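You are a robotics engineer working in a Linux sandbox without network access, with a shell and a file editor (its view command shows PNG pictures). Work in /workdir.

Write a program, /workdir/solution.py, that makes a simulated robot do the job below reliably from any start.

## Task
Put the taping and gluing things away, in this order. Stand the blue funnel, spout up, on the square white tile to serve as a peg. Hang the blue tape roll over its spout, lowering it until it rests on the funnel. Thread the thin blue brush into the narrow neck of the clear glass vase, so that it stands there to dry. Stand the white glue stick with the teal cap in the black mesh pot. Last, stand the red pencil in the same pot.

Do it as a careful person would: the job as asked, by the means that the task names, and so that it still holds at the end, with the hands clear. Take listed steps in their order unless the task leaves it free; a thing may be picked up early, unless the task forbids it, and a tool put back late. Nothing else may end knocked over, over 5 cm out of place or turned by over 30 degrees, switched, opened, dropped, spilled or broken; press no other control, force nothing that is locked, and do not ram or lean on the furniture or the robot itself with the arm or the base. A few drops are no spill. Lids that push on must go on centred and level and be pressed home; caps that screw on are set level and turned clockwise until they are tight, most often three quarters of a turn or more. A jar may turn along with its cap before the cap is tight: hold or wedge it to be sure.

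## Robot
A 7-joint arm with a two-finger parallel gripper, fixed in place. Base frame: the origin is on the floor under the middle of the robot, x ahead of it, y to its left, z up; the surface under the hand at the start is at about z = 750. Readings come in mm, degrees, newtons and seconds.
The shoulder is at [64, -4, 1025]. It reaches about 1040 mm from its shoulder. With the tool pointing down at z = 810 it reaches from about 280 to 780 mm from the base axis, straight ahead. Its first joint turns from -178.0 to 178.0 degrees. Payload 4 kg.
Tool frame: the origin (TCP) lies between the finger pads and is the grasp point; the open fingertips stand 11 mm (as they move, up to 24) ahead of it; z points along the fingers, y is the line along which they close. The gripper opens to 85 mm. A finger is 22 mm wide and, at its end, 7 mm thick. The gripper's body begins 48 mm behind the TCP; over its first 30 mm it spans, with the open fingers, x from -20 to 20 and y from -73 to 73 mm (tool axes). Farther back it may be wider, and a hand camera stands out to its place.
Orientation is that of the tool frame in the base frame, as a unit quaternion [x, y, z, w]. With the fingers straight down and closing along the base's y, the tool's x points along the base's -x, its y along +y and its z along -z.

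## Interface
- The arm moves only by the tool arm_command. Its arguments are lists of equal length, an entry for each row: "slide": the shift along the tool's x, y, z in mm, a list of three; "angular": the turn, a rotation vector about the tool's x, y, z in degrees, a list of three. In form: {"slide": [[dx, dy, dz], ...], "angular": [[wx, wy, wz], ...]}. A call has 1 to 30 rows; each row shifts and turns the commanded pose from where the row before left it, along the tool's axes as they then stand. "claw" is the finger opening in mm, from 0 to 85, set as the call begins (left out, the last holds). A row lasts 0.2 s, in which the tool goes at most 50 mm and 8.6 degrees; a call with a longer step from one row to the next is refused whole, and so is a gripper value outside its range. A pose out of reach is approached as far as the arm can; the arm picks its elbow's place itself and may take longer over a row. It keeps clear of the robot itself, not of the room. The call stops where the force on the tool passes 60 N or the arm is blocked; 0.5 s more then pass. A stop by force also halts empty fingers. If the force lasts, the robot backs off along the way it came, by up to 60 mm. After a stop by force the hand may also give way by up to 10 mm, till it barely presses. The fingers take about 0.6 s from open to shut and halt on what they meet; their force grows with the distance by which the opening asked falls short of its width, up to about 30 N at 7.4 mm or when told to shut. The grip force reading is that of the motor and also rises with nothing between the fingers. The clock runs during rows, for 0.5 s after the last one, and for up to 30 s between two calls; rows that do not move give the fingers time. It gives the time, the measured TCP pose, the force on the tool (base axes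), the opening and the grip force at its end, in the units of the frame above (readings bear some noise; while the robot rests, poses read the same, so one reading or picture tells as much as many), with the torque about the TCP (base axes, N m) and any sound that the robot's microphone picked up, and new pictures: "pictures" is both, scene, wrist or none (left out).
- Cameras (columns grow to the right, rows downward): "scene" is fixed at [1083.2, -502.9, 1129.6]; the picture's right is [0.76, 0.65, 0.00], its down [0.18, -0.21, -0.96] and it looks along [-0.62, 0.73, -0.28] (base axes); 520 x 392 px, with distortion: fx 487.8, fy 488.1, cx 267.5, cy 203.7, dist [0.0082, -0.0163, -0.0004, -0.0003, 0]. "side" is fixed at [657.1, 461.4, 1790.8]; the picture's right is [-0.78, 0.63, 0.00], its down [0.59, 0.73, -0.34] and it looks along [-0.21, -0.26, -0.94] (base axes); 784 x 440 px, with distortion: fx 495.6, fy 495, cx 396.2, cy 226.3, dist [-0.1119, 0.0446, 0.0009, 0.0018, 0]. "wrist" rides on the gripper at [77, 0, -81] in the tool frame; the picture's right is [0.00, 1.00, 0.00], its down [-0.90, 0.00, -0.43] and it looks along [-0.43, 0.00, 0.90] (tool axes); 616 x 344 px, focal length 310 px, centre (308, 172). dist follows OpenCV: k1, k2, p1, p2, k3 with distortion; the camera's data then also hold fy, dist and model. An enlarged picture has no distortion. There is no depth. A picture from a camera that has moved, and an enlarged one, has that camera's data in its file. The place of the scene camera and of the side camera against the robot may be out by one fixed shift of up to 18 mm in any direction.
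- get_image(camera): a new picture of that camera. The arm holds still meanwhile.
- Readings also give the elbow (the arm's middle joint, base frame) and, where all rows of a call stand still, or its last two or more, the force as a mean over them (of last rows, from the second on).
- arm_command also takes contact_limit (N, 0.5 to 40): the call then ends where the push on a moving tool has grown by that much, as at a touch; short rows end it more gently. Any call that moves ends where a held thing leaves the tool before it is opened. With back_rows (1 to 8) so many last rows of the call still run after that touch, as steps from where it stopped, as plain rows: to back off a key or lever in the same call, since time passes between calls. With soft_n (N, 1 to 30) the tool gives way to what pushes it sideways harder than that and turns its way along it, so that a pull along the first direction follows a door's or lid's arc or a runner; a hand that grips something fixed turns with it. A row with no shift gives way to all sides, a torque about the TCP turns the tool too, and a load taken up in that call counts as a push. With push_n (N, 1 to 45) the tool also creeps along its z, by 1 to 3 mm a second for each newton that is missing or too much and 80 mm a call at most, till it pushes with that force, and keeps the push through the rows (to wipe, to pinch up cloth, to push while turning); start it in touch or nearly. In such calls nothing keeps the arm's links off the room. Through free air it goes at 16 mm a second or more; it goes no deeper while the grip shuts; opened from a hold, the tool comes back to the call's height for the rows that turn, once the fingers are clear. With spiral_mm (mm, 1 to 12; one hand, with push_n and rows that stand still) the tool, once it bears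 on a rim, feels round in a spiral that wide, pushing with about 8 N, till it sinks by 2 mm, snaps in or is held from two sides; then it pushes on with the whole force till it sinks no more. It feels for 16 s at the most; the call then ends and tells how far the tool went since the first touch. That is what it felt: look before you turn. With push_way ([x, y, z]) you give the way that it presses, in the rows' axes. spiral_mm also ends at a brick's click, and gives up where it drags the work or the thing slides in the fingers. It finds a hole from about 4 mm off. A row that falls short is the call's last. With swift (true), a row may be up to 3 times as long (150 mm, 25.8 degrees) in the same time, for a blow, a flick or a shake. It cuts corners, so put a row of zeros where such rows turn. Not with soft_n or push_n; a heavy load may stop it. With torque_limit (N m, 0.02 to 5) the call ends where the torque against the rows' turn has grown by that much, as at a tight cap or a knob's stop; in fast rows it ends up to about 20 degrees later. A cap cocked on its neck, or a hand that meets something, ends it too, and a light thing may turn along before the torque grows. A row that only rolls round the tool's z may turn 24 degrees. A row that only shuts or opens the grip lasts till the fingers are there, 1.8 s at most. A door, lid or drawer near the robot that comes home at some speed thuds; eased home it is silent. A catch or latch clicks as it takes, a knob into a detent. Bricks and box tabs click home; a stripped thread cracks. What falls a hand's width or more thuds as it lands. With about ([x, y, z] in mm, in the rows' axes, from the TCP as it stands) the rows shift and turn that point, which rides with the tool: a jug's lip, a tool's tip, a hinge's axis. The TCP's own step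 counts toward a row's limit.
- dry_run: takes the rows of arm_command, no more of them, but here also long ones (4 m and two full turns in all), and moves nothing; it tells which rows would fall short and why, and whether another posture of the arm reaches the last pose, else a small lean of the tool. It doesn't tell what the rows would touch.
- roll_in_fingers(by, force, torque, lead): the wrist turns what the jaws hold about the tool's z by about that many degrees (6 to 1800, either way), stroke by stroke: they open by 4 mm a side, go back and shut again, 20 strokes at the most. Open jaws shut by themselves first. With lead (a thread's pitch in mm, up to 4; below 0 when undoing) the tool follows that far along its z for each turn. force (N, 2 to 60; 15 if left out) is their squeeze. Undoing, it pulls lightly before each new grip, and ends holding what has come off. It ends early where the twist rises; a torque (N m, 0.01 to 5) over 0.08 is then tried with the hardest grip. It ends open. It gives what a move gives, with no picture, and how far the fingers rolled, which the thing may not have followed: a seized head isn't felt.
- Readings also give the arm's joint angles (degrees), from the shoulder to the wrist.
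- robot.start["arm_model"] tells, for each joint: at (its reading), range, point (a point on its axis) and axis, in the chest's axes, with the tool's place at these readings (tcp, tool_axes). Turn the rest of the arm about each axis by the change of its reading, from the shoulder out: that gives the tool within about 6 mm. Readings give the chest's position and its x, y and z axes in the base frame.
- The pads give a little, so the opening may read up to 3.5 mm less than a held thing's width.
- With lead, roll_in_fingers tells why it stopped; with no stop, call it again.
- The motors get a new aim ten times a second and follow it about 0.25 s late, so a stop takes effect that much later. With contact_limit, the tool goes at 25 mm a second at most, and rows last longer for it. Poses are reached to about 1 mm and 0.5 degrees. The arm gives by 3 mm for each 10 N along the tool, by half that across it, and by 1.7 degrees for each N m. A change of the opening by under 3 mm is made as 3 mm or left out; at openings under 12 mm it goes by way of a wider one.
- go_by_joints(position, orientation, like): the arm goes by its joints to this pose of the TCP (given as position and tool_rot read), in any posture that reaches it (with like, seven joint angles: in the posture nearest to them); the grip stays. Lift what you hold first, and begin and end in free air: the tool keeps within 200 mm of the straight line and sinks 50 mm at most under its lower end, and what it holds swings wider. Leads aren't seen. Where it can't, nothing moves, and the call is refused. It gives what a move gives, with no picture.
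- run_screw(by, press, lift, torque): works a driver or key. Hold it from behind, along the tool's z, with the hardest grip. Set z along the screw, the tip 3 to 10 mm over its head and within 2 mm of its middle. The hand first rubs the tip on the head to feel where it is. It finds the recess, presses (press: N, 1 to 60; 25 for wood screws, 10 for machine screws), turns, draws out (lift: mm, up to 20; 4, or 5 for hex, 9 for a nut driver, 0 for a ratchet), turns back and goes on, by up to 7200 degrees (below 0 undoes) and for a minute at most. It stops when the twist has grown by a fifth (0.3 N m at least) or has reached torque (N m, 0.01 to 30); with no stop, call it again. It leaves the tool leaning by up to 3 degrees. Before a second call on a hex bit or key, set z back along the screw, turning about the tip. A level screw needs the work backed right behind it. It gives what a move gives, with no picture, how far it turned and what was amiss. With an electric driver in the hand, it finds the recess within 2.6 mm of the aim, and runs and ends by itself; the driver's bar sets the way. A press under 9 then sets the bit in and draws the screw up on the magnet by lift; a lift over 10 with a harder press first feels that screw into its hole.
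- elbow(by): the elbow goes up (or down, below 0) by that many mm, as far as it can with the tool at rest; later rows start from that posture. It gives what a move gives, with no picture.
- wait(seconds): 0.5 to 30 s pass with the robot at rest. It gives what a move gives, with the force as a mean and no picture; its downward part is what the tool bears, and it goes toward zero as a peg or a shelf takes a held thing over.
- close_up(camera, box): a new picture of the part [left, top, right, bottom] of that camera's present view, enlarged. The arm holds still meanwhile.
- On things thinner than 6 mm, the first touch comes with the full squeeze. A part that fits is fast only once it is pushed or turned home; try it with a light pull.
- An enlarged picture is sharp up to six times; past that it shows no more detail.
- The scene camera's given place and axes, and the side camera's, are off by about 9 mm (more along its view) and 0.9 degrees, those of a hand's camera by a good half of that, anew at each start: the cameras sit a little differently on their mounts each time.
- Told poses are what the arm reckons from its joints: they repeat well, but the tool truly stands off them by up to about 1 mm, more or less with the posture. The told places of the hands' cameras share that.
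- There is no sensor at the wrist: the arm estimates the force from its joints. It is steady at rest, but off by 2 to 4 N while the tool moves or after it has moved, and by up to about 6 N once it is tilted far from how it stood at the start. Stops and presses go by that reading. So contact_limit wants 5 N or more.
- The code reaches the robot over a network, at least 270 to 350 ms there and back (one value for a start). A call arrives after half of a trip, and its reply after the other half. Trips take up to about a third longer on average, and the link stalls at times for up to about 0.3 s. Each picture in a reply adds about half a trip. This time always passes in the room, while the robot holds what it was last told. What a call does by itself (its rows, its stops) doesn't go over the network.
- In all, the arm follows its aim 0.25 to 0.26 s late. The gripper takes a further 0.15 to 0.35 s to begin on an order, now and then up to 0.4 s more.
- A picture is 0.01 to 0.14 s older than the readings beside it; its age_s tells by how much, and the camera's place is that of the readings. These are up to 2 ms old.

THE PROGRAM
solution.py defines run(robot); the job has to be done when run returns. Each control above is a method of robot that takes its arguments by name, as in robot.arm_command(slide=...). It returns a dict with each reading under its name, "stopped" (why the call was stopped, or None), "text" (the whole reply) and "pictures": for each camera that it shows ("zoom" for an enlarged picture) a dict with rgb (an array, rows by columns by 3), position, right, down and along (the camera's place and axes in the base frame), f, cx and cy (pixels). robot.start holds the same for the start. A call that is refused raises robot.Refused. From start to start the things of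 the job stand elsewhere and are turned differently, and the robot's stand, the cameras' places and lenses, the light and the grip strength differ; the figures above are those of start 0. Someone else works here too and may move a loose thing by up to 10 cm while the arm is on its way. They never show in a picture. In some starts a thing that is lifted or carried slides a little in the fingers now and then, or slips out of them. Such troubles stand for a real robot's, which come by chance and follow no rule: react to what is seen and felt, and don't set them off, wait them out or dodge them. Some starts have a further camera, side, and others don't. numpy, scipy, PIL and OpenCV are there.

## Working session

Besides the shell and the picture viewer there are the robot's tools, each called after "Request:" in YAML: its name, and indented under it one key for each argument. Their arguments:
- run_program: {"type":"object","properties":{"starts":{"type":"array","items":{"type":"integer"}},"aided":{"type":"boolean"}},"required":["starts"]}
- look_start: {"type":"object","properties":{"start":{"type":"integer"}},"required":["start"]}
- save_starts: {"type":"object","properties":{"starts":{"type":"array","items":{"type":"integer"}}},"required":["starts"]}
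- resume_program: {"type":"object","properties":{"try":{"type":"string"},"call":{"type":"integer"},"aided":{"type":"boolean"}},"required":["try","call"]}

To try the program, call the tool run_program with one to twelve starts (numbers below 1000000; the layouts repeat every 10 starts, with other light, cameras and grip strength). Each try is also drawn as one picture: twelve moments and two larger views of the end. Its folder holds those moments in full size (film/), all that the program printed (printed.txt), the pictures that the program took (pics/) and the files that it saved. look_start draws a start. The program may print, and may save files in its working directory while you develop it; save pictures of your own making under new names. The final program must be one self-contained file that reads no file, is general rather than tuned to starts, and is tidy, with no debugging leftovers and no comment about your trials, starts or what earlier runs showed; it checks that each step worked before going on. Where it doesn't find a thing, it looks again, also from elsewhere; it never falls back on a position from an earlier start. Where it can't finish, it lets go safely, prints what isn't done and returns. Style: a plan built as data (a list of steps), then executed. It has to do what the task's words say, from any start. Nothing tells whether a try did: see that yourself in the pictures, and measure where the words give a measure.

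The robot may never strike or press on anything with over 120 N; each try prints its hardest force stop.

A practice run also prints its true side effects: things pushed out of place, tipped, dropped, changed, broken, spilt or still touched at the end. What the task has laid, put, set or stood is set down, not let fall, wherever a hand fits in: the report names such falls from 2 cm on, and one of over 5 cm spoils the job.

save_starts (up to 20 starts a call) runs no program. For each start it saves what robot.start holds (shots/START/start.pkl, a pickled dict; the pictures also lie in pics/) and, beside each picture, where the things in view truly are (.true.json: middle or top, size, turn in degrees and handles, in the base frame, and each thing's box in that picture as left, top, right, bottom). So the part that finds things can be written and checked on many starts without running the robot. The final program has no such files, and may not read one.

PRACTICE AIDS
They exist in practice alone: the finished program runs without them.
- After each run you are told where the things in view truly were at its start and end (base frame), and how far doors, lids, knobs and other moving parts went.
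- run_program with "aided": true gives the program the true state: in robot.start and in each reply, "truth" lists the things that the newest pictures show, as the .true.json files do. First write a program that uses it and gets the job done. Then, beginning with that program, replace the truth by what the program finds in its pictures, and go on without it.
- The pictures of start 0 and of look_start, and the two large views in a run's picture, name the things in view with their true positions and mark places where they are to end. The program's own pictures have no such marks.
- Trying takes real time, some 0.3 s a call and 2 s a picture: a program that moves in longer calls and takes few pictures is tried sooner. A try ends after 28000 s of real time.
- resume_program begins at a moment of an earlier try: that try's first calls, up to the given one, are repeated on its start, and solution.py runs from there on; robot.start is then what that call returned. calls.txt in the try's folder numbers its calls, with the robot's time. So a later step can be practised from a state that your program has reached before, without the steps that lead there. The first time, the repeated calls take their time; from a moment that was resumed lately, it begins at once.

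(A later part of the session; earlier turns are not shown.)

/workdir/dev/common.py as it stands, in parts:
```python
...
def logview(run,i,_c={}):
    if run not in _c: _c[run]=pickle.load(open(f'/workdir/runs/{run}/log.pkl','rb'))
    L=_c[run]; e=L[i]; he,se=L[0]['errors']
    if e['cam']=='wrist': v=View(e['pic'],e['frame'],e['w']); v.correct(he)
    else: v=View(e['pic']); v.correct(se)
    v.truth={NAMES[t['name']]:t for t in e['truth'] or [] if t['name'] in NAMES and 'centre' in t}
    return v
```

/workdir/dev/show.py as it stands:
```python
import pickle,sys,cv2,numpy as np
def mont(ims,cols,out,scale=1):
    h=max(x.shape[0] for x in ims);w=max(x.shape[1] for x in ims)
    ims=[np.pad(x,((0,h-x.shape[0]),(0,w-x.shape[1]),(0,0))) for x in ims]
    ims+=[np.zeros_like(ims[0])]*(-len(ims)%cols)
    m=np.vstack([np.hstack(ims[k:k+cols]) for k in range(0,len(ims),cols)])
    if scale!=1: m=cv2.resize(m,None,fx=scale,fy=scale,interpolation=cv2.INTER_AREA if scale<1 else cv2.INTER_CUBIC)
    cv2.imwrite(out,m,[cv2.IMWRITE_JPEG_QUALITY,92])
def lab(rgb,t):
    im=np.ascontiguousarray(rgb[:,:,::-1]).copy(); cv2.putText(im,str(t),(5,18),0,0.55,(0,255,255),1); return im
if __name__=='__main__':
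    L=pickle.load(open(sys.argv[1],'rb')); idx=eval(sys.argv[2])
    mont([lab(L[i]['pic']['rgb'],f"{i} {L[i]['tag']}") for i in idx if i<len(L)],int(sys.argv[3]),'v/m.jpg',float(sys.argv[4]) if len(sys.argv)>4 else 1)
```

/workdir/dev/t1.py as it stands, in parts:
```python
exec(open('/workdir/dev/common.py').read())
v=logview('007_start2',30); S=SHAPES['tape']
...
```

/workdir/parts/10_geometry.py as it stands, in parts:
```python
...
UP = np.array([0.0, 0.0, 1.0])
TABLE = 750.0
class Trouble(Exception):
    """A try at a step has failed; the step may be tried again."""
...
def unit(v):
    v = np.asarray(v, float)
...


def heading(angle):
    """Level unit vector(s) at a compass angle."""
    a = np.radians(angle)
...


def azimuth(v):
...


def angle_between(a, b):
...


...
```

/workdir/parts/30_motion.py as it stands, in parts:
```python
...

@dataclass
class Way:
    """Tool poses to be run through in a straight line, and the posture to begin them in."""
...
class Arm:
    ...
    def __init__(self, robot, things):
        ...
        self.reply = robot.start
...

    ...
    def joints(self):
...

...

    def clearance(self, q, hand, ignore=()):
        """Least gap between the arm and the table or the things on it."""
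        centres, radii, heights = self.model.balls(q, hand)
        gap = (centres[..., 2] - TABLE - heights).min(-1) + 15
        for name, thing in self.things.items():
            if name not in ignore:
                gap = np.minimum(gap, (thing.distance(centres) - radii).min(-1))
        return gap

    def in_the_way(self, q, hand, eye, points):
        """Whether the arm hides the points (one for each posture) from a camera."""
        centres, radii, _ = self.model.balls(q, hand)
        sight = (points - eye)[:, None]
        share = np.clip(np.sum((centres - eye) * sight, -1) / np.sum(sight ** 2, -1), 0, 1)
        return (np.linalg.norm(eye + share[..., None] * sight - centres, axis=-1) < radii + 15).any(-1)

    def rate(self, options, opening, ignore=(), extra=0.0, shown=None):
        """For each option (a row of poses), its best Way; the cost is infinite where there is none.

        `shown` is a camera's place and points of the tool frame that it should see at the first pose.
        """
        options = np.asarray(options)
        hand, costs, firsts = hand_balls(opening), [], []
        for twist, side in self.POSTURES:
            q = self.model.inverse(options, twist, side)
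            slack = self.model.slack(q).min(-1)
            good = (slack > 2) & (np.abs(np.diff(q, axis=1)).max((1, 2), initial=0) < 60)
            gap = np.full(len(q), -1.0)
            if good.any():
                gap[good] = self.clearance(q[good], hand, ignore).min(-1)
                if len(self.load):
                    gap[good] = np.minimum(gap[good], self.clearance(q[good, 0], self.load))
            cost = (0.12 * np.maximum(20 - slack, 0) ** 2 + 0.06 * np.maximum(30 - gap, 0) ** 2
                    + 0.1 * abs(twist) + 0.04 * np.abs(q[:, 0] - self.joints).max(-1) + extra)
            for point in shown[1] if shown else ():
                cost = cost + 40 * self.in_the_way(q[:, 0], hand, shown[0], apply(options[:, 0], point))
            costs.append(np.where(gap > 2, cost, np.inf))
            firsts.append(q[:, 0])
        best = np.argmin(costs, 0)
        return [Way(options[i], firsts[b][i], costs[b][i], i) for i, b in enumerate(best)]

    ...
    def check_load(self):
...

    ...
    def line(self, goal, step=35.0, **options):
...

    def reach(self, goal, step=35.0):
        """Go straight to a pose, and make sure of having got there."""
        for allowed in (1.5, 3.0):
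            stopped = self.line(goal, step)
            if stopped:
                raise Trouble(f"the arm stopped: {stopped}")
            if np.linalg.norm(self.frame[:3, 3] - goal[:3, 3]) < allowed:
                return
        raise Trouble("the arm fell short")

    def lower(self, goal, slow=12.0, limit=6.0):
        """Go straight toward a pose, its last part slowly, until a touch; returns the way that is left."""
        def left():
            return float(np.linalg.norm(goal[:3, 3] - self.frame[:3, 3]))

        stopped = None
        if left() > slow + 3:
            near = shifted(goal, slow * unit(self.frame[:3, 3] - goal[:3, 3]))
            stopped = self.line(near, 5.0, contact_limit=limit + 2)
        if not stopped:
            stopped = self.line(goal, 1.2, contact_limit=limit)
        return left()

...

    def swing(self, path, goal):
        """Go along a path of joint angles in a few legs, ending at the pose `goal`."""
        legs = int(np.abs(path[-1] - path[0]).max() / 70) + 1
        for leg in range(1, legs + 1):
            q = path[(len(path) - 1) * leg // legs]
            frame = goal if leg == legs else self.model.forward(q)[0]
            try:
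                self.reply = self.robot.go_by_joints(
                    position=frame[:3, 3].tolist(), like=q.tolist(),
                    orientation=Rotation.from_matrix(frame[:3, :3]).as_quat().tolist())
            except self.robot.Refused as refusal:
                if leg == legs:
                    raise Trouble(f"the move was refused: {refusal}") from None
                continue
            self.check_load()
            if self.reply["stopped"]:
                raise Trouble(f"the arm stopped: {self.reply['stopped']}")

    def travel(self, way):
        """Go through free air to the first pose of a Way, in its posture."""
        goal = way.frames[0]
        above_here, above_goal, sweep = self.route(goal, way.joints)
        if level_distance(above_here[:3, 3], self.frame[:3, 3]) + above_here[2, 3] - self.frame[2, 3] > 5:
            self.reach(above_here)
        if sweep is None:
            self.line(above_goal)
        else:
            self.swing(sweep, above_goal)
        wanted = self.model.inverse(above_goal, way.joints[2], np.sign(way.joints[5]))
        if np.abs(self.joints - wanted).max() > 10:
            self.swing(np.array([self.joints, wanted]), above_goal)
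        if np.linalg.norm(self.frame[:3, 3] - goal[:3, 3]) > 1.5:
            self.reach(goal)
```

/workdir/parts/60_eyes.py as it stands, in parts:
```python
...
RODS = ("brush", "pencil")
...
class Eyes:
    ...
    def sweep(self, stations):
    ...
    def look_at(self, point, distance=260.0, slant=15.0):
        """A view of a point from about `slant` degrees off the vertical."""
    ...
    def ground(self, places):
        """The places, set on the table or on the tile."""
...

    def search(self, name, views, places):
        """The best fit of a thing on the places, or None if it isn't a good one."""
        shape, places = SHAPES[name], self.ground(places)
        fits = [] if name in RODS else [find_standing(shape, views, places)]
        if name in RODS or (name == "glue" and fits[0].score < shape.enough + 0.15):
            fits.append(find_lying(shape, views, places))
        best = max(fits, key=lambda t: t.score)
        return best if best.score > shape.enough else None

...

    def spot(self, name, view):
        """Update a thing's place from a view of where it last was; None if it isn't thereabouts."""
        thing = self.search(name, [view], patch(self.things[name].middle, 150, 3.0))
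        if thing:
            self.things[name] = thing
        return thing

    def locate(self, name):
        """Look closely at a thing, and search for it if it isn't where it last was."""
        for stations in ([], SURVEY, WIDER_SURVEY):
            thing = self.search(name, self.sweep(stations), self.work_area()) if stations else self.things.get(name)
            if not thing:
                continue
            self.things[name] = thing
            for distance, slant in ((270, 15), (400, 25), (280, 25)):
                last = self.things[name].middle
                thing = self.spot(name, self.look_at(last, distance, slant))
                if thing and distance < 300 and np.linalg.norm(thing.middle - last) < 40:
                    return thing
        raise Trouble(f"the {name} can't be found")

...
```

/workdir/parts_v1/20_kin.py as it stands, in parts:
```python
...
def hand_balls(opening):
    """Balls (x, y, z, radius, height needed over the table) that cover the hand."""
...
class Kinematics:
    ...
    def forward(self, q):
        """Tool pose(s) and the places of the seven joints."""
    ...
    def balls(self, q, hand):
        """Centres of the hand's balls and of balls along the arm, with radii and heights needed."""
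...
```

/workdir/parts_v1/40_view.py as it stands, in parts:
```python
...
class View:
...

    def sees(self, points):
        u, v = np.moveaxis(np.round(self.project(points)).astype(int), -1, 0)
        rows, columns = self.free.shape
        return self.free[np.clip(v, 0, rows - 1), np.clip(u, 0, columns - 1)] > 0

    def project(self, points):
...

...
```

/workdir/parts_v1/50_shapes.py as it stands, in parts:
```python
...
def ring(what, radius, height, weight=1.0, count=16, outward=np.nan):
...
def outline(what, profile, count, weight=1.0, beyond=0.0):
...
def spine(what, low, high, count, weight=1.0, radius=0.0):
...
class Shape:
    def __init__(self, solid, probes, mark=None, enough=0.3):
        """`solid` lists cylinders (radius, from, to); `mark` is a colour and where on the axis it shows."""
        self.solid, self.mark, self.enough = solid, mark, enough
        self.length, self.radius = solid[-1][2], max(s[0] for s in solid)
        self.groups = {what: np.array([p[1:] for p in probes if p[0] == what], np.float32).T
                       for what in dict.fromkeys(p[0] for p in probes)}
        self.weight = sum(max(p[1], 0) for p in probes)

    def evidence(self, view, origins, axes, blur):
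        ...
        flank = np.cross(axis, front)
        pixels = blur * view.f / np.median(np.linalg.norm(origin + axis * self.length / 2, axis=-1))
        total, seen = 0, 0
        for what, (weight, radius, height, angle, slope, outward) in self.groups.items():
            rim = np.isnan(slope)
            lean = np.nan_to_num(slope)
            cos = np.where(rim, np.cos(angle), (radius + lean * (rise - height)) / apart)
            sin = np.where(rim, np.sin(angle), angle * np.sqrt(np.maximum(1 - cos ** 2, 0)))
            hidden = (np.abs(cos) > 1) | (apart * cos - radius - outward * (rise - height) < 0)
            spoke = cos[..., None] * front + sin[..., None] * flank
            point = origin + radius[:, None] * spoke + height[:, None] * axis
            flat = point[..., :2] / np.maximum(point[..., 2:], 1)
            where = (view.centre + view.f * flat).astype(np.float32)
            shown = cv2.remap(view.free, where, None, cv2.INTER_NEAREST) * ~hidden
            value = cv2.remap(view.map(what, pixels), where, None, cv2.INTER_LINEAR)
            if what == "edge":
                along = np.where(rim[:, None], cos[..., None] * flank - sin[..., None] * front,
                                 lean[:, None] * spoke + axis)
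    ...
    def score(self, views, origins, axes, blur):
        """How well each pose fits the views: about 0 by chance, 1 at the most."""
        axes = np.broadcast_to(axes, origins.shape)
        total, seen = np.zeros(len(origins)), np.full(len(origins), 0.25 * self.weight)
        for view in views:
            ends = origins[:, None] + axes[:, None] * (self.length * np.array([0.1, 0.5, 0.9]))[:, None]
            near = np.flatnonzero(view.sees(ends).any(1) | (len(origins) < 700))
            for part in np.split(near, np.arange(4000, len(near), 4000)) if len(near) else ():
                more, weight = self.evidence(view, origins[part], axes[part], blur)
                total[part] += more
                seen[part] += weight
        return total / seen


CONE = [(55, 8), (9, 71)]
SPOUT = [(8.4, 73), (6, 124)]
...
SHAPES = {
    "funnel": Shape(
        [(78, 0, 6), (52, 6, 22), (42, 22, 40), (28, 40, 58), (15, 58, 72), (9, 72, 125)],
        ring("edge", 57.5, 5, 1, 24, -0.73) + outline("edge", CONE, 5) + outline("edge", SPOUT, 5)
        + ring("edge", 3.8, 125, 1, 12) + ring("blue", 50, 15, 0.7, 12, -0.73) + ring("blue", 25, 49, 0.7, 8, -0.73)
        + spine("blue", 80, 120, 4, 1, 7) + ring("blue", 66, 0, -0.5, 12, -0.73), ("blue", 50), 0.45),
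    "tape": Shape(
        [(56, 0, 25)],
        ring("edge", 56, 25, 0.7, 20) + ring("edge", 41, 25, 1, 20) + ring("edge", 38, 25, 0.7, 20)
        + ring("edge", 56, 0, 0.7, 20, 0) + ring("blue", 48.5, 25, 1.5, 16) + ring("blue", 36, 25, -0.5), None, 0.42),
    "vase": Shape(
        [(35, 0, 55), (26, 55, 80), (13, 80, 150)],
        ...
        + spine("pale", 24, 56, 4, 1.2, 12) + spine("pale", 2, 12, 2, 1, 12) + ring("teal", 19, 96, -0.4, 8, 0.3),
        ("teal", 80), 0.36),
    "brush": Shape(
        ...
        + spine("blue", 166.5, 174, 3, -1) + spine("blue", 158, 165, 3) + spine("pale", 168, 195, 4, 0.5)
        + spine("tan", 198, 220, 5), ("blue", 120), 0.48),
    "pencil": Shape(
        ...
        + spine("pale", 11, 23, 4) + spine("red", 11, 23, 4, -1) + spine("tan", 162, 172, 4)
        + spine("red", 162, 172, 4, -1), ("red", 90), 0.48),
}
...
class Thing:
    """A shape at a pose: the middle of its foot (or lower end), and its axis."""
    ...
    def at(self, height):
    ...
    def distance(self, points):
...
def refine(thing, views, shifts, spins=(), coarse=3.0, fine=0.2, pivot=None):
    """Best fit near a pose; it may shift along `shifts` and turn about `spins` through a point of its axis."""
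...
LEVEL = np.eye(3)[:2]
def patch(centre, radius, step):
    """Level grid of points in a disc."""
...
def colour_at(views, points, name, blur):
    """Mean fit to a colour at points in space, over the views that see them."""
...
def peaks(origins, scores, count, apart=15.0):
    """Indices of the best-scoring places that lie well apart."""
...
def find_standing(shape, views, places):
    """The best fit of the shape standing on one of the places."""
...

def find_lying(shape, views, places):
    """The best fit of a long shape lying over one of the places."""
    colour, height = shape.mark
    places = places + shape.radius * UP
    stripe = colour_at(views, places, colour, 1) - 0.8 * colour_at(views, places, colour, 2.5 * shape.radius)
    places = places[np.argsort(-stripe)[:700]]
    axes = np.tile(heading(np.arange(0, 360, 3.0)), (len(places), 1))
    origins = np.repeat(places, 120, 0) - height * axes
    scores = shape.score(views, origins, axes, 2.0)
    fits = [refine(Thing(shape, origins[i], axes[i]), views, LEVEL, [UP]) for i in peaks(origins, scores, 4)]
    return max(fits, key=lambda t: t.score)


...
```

```bash
cd /workdir && python3 - <<'EOF'
def edit(p,*pairs):
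    s=open(p).read()
    for a,b in pairs:
        assert s.count(a)==1,(p,a,s.count(a))
        s=s.replace(a,b)
    open(p,'w').write(s)
def between(p,a,b,new):
    s=open(p).read(); i=s.index(a); j=s.index(b,i) if b else len(s); open(p,'w').write(s[:i]+new+s[j:])
open('dev/ed.py','w').write('''def edit(p,*pairs):
    p='/workdir/'+p; s=open(p).read()
    for a,b in pairs:
        assert s.count(a)==1,(p,a,s.count(a))
        s=s.replace(a,b)
    open(p,'w').write(s)
def between(p,a,b,new):
    p='/workdir/'+p; s=open(p).read(); i=s.index(a); j=s.index(b,i) if b else len(s); open(p,'w').write(s[:i]+new+s[j:])
''')

# motion
p='parts/30_motion.py'
between(p,"    def clearance(","    def in_the_way",'''    def clearance(self, q, hand, handled=()):
        """Least gap between the arm and the table or the things on it; fingers may come near `handled` things."""
        centres, radii, heights = self.model.balls(q, hand)
        gap = (centres[..., 2] - TABLE - heights).min(-1) + 15
        for name, thing in self.things.items():
            gaps = thing.distance(centres) - radii
            gap = np.minimum(gap, (gaps[..., heights > 25] + 10 if name in handled else gaps).min(-1))
        return gap

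''')
s=open(p).read().replace("ignore","handled"); open(p,'w').write(s)
edit(p,("""                    + 0.1 * abs(twist) + 0.04 * np.abs(q[:, 0] - self.joints).max(-1) + extra)
""","""                    + 0.1 * abs(twist) + effort * (np.abs(q[:, 0] - self.joints).max(-1)
                                                   + 100 * (side * self.joints[5] < 0)) + extra)
"""),("""        hand, costs, firsts = hand_balls(opening), [], []
""","""        hand, effort, costs, firsts = hand_balls(opening), 0.1 if len(self.load) else 0.04, [], []
"""))
between(p,"    def reach(","    def lower(",'''    def reach(self, goal, step=35.0):
        """Go straight to a pose, and make sure of having got there."""
        for allowed in (1.5, 2.0, 3.0, 6.0):
            stopped = self.line(goal, step)
            if stopped:
                raise Trouble(f"the arm stopped: {stopped}")
            if np.linalg.norm(self.frame[:3, 3] - goal[:3, 3]) < allowed:
                return
        raise Trouble("the arm fell short")

''')
between(p,"    def swing(","    def travel(",'''    def swing(self, joints, goal):
        """Go by the joints to the pose `goal` in that posture; a leg that is refused is made shorter."""
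        leg = 70.0
        for _ in range(40):
            rest = joints - self.joints
            legs = int(np.abs(rest).max() / leg) + 1
            q = self.joints + rest / legs
            frame = goal if legs == 1 else self.model.forward(q)[0]
            try:
                self.reply = self.robot.go_by_joints(
                    position=frame[:3, 3].tolist(), like=q.tolist(),
                    orientation=Rotation.from_matrix(frame[:3, :3]).as_quat().tolist())
            except self.robot.Refused:
                leg = np.abs(rest).max() / legs / 1.9
                if leg < 2:
                    break
                continue
            self.check_load()
            if self.reply["stopped"]:
                raise Trouble(f"the arm stopped: {self.reply['stopped']}")
            if legs == 1:
                return
            leg = min(2 * leg, 70)
        raise Trouble("the arm found no way by its joints")

''')
edit(p,("self.swing(sweep, above_goal)","self.swing(sweep[-1], above_goal)"),("self.swing(np.array([self.joints, wanted]), above_goal)","self.swing(wanted, above_goal)"))

# view
edit('parts/40_view.py',("    def sees(self, points):\n",'''    def frames(self, points):
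        """Whether the points lie within the picture."""
        pixels = self.project(points)
        return ((pixels > 0) & (pixels < self.free.shape[::-1])).all(-1)

    def sees(self, points):
        """Whether the points lie within the picture and aren't behind the fingers."""
'''))

# shapes
p='parts/50_shapes.py'
edit(p,("view.sees(ends).any(1)","view.frames(ends).any(1)"),
('''    def __init__(self, solid, probes, mark=None, enough=0.3):
        """`solid` lists cylinders (radius, from, to); `mark` is a colour and where on the axis it shows."""
        self.solid, self.mark, self.enough = solid, mark, enough
''','''    def __init__(self, solid, probes, mark, enough, rests=(), stands=True):
        """`solid` lists cylinders (radius, from, to); `mark` is a colour and where on the axis it shows.

        `enough` is the least score of a true match. `rests` are the ways to lie other than
        standing, each as the slope of the axis and the height of the foot over the ground.
        """
        self.solid, self.mark, self.enough, self.rests, self.stands = solid, mark, enough, rests, stands
'''),
('''ring("blue", 66, 0, -0.5, 12, -0.73), ("blue", 50), 0.45),''','''ring("blue", 66, 0, -0.5, 12, -0.73),
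        ("blue", 50), 0.45, [(-22.5, 53)]),'''),
(''' + ring("blue", 36, 25, -0.5), None, 0.42),''',''' + ring("blue", 36, 25, -0.5),
        None, 0.42, [(80, 10), (65, 24), (50, 36)]),'''),
('''("teal", 80), 0.36),''','''("teal", 80), 0.36, [(0, 12.5)]),'''),
('''("blue", 120), 0.48),''','''("blue", 120), 0.48, [(0, 5)], stands=False),'''),
('''("red", 90), 0.48),''','''("red", 90), 0.48, [(0, 4)], stands=False),'''))
between(p,"def find_lying(","@dataclass\nclass Tile",'''def find_lying(shape, views, places, slope, rise):
    """The best fit of the shape lying over one of the places, in one of its ways to rest."""
    colour, height = shape.mark or ("blue", shape.length)
    fat = shape.radius > 20
    places = places[::5 if fat else 1] + (rise + height * np.sin(np.radians(slope))) * UP
    fit = colour_at(views, places, colour, 2 if fat else 1) if shape.mark else colour_at(views, places, colour, 30)
    if not fat:
        fit = fit - 0.8 * colour_at(views, places, colour, 2.5 * shape.radius)
    places = places[np.argsort(-fit)[:1200 if fat else 700]]
    yaws = np.arange(0, 360, 8.0 if fat else 3.0)
    axes = np.tile(np.cos(np.radians(slope)) * heading(yaws) + np.sin(np.radians(slope)) * UP, (len(places), 1))
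    origins = np.repeat(places, len(yaws), 0) - height * axes
    scores = shape.score(views, origins, axes, 3.0 if fat else 2.0)
    fits = [refine(Thing(shape, origins[i], axes[i]), views, LEVEL, np.eye(3) if fat else [UP])
            for i in peaks(origins, scores, 4)]
    return max(fits, key=lambda t: t.score)


def find_inside(shape, views, holder, floor, foot_radius, mouth_radius):
    """The best fit of a long shape standing on the floor of a holder; in doubt, the most upright one."""
    feet = patch(holder.at(floor), foot_radius, 3.0)
    mouths = patch(holder.at(holder.shape.length), mouth_radius, 2.5)
    origins = np.repeat(feet, len(mouths), 0)
    axes = unit(np.tile(mouths, (len(feet), 1)) - origins)
    best = int(np.argmax(shape.score(views, origins, axes, 2.0) - angle_between(axes, UP) / 200))
    return refine(Thing(shape, origins[best], axes[best]), views, LEVEL, LEVEL, 1.0, 0.5)


''')

# eyes
p='parts/60_eyes.py'
between(p,"        fits = [] if name in RODS","        best = max(fits",'''        fits = [find_standing(shape, views, places)] if shape.stands else []
        if not fits or fits[0].score < shape.enough + 0.12:
            fits += [find_lying(shape, views, places, *rest) for rest in shape.rests]
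''')
edit(p,("def spot(self, name, view):","def spot(self, name, view, radius=150):"),("patch(self.things[name].middle, 150, 3.0)","patch(self.things[name].middle, radius, 3.0)"),
("self.spot(name, self.look_at(last, distance, slant))","self.spot(name, self.look_at(last, distance, slant), 150 if distance < 300 else 330)"),
("((270, 15), (400, 25), (280, 25))","((270, 15), (430, 20), (280, 25))"))
EOF
cat > dev/t2.py <<'EOF'
exec(open('/workdir/dev/common.py').read())
S=SHAPES['funnel']
for i in range(19,34):
    v=logview('007_start5',i); P=patch(np.array([400,480,750.]),330,3.0)
    t0=time.time(); t=find_lying(S,[v],P,*S.rests[0]); t1=time.time()-t0
    u=find_standing(S,[v],P)
    print(i,v.frames(np.array([453,572,775.])),t.middle,'yaw %.0f tilt %.0f s %.2f'%(azimuth(t.axis),angle_between(t.axis,UP),t.score),'standing %.2f'%u.score,'%.1fs'%t1)
S=SHAPES['tape']
for i in range(19,28):
    v=logview('007_start5',i); P=patch(np.array([400,480,750.]),200,3.0)
    t0=time.time(); print(i,['%.2f'%find_lying(S,[v],P,*r).score for r in S.rests],'%.1f'%(time.time()-t0))
EOF
python3 dev/t2.py
```

```text
19 False [287.67 212.79 779.08] yaw -96 tilt 123 s 0.30 standing 0.27 0.6s
20 True [454.6  564.45 779.08] yaw -36 tilt 109 s 0.41 standing 0.33 0.7s
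21 False [527.9  215.54 779.08] yaw 85 tilt 114 s 0.34 standing 0.34 0.7s
22 True [451.22 566.33 779.08] yaw -39 tilt 99 s 0.49 standing 0.22 0.5s
23 True [454.04 563.51 779.08] yaw -33 tilt 113 s 0.44 standing 0.25 0.6s
24 True [451.79 565.38 779.08] yaw -32 tilt 115 s 0.48 standing 0.18 0.6s
25 False [498.92 259.5  779.08] yaw -12 tilt 107 s 0.28 standing 0.08 0.4s
26 False [411.55 150.   779.08] yaw 0 tilt 112 s 0.00 standing 0.00 0.1s
27 False [243.48 211.92 779.08] yaw -36 tilt 104 s 0.36 standing 0.31 0.6s
28 True [451.79 564.26 779.08] yaw -34 tilt 102 s 0.53 standing 0.20 0.5s
29 False [635.82 258.6  779.08] yaw -136 tilt 112 s 0.25 standing 0.15 0.3s
30 False [411.55 150.   779.08] yaw 0 tilt 112 s 0.00 standing 0.00 0.1s
31 False [310.56 179.37 779.08] yaw -57 tilt 119 s 0.30 standing 0.34 0.7s
32 False [385.58 172.92 779.08] yaw -107 tilt 110 s 0.29 standing 0.21 0.7s
33 False [525.47 162.08 779.08] yaw -44 tilt 121 s 0.28 standing 0.36 0.7s
19 ['0.14', '0.12', '0.13'] 2.3
20 ['0.23', '0.25', '0.32'] 2.5
21 ['0.17', '0.32', '0.35'] 2.5
22 ['0.19', '0.22', '0.28'] 2.5
23 ['0.19', '0.30', '0.31'] 2.8
24 ['0.25', '0.24', '0.28'] 2.7
25 ['0.10', '0.10', '0.00'] 0.4
26 ['0.00', '0.00', '0.00'] 0.3
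27 ['0.14', '0.14', '0.13'] 1.4
```

```bash
cd /workdir && python3 - <<'EOF'
exec(open('dev/ed.py').read())
edit('parts/50_shapes.py',("""            hidden = (np.abs(cos) > 1) | (apart * cos - radius - outward * (rise - height) < 0)
""","""            turned_away = apart * cos - radius - outward * (rise - height) < 0
            hidden = (np.abs(cos) > 1) | (turned_away & ((rise > 0) | (height > 15)))
"""))
EOF
cat >> dev/common.py <<'EOF'
def overlay(v,t,size=70,z=3):
    im=cv2.resize(np.ascontiguousarray(v.rgb[:,:,::-1]),None,fx=z,fy=z,interpolation=cv2.INTER_CUBIC)
    front=v.position-t.origin; rise=front@t.axis; front=front-rise*t.axis; apart=np.linalg.norm(front); front/=apart; flank=np.cross(t.axis,front)
    for what,(w,r,h,a,sl,out) in t.shape.groups.items():
        rim=np.isnan(sl); lean=np.nan_to_num(sl); c=np.where(rim,np.cos(a),(r+lean*(rise-h))/apart); s=np.where(rim,np.sin(a),a*np.sqrt(np.maximum(1-c**2,0)))
        hid=(np.abs(c)>1)|((apart*c-r-out*(rise-h)<0)&((rise>0)|(h>15)))
        P=t.origin+r[:,None]*(c[:,None]*front+s[:,None]*flank)+h[:,None]*t.axis
        for p,ww,hh in zip(v.project(P),w,hid):
            if not hh: cv2.circle(im,tuple(((p+.5)*z).astype(int).tolist()),2,(0,255,255) if what=='edge' else (0,255,0) if ww>0 else (0,0,255),-1)
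    c=((v.project(t.middle)+.5)*z).astype(int); n=size*z
    im=np.pad(im,((n,n),(n,n),(0,0))); c=np.clip(c,0,np.array(im.shape[1::-1])-2*n)
    return np.ascontiguousarray(im[c[1]:c[1]+2*n,c[0]:c[0]+2*n])
EOF
cat > dev/t2.py <<'EOF'
exec(open('/workdir/dev/common.py').read())
S=SHAPES['funnel']; ims=[]
for i in (20,22,23,24,28,27,31):
    v=logview('007_start5',i); P=patch(np.array([400,480,750.]),330,3.0)
    t=find_lying(S,[v],P,*S.rests[0])
    print(i,t.middle,'yaw %.0f tilt %.0f s %.2f'%(azimuth(t.axis),angle_between(t.axis,UP),t.score)); ims.append(overlay(v,t,60))
mont(ims,4,'v/m.jpg')
EOF
python3 dev/t2.py
```

```text
20 [410.79 651.61 779.08] yaw 95 tilt 106 s 0.47
22 [449.92 566.51 779.08] yaw -32 tilt 117 s 0.42
23 [451.04 565.76 779.08] yaw -32 tilt 116 s 0.47
24 [451.79 565.38 779.08] yaw -32 tilt 115 s 0.48
28 [451.79 564.26 779.08] yaw -34 tilt 102 s 0.53
27 [243.48 211.92 779.08] yaw -36 tilt 104 s 0.36
31 [314.8  167.05 779.08] yaw 150 tilt 114 s 0.39
```

View /workdir/v/m.jpg

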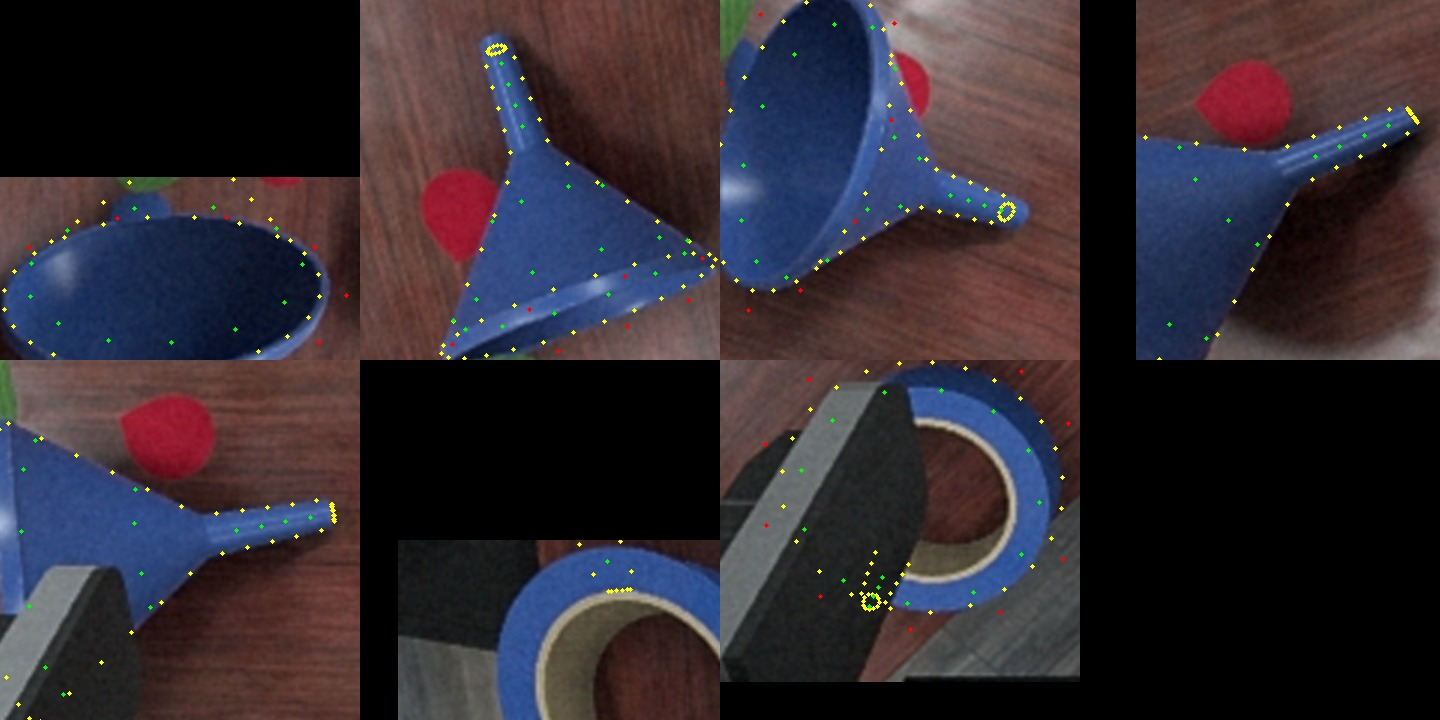

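```bash
cd /workdir && python3 - <<'EOF'
exec(open('dev/ed.py').read())
p='parts/50_shapes.py'
between(p,"    def __init__(self, solid","        self.length,",'''    def __init__(self, solid, probes, mark, enough):
        """`solid` lists cylinders (radius, from, to); `mark` is a colour and where on the axis it shows;
        `enough` is the least score of a true match."""
        self.solid, self.mark, self.enough = solid, mark, enough
''')
edit(p,('''
        ("blue", 50), 0.45, [(-22.5, 53)]),''',''' ("blue", 50), 0.45),'''),
('''
        None, 0.42, [(80, 10), (65, 24), (50, 36)]),''',''' None, 0.42),'''),
(', [(0, 12.5)]),','),'),(', [(0, 5)], stands=False),','),'),(', [(0, 4)], stands=False),','),'),
('''

@dataclass
class Thing:''','''
FUNNEL_ON_ITS_SIDE = Shape(
    SHAPES["funnel"].solid,
    ring("edge", 57.5, 1, 0.6, 24, -0.73) + outline("edge", CONE, 6) + outline("edge", SPOUT, 6, 1.3)
    + spine("blue", 15, 70, 5) + spine("blue", 72, 123, 8, 1.5) + outline("blue", CONE, 4, 0.7, -7)
    + outline("blue", CONE, 4, -1, 9) + outline("blue", [(8, 90), (6, 124)], 4, -1.5, 6)
    + spine("blue", 135, 145, 2, -1.5), ("blue", 50), 0.45)

# The ways to lie: the shape, the slope of its axis and the height of its foot over the ground.
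RESTS = {"funnel": [(FUNNEL_ON_ITS_SIDE, -22.5, 53)],
         "tape": [(SHAPES["tape"], 90 - tilt, 56 * np.sin(np.radians(tilt))) for tilt in (10, 25, 40)],
         **{name: [(SHAPES[name], 0, SHAPES[name].radius)] for name in ("glue", "brush", "pencil")}}


@dataclass
class Thing:'''),
("def find_lying(shape, views, places, slope, rise):","def find_lying(views, places, shape, slope, rise):"),
("np.eye(3) if fat else [UP])\n            for i","[UP]) for i"))
edit('parts/60_eyes.py',("if shape.stands else []","if name not in RODS else []"),("[find_lying(shape, views, places, *rest) for rest in shape.rests]","[find_lying(views, places, *rest) for rest in RESTS.get(name, ())]"))
EOF
sed -i 's/t=find_lying(S,\[v\],P,\*S.rests\[0\])/t=find_lying([v],P,*RESTS["funnel"][0])/; s/for i in (20,22,23,24,28,27,31)/for i in range(17,40)/' dev/t2.py; python3 dev/t2.py
```

```text
17 [426.05 525.96 779.08] yaw 114 tilt 112 s 0.32
18 [304.55 204.17 779.08] yaw -112 tilt 112 s 0.42
19 [288.92 187.64 779.08] yaw -97 tilt 112 s 0.48
20 [454.8  565.3  779.08] yaw -34 tilt 112 s 0.66
21 [374.69 171.5  779.08] yaw -67 tilt 112 s 0.53
22 [450.67 565.38 779.08] yaw -33 tilt 112 s 0.65
23 [452.73 564.04 779.08] yaw -33 tilt 112 s 0.68
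24 [451.79 565.01 779.08] yaw -34 tilt 112 s 0.67
25 [508.6  260.96 779.08] yaw 49 tilt 112 s 0.17
26 [411.55 150.   779.08] yaw 0 tilt 112 s 0.00
27 [299.52 197.15 779.08] yaw -124 tilt 112 s 0.48
28 [451.6  564.79 779.08] yaw -34 tilt 112 s 0.66
29 [635.07 249.23 779.08] yaw -133 tilt 112 s 0.24
30 [411.55 150.   779.08] yaw 0 tilt 112 s 0.00
31 [279.01 182.88 779.08] yaw -90 tilt 112 s 0.48
32 [385.23 163.62 779.08] yaw -113 tilt 112 s 0.40
33 [285.54 192.89 779.08] yaw -90 tilt 112 s 0.38
34 [377.26 161.13 779.08] yaw -86 tilt 112 s 0.54
35 [281.26 159.25 779.08] yaw -76 tilt 112 s 0.41
36 [321.27 208.77 779.08] yaw -131 tilt 112 s 0.43
37 [450.85 565.2  779.08] yaw -33 tilt 112 s 0.66
38 [452.73 564.42 779.08] yaw -33 tilt 112 s 0.67
39 [451.8  564.93 779.08] yaw -34 tilt 112 s 0.67
```

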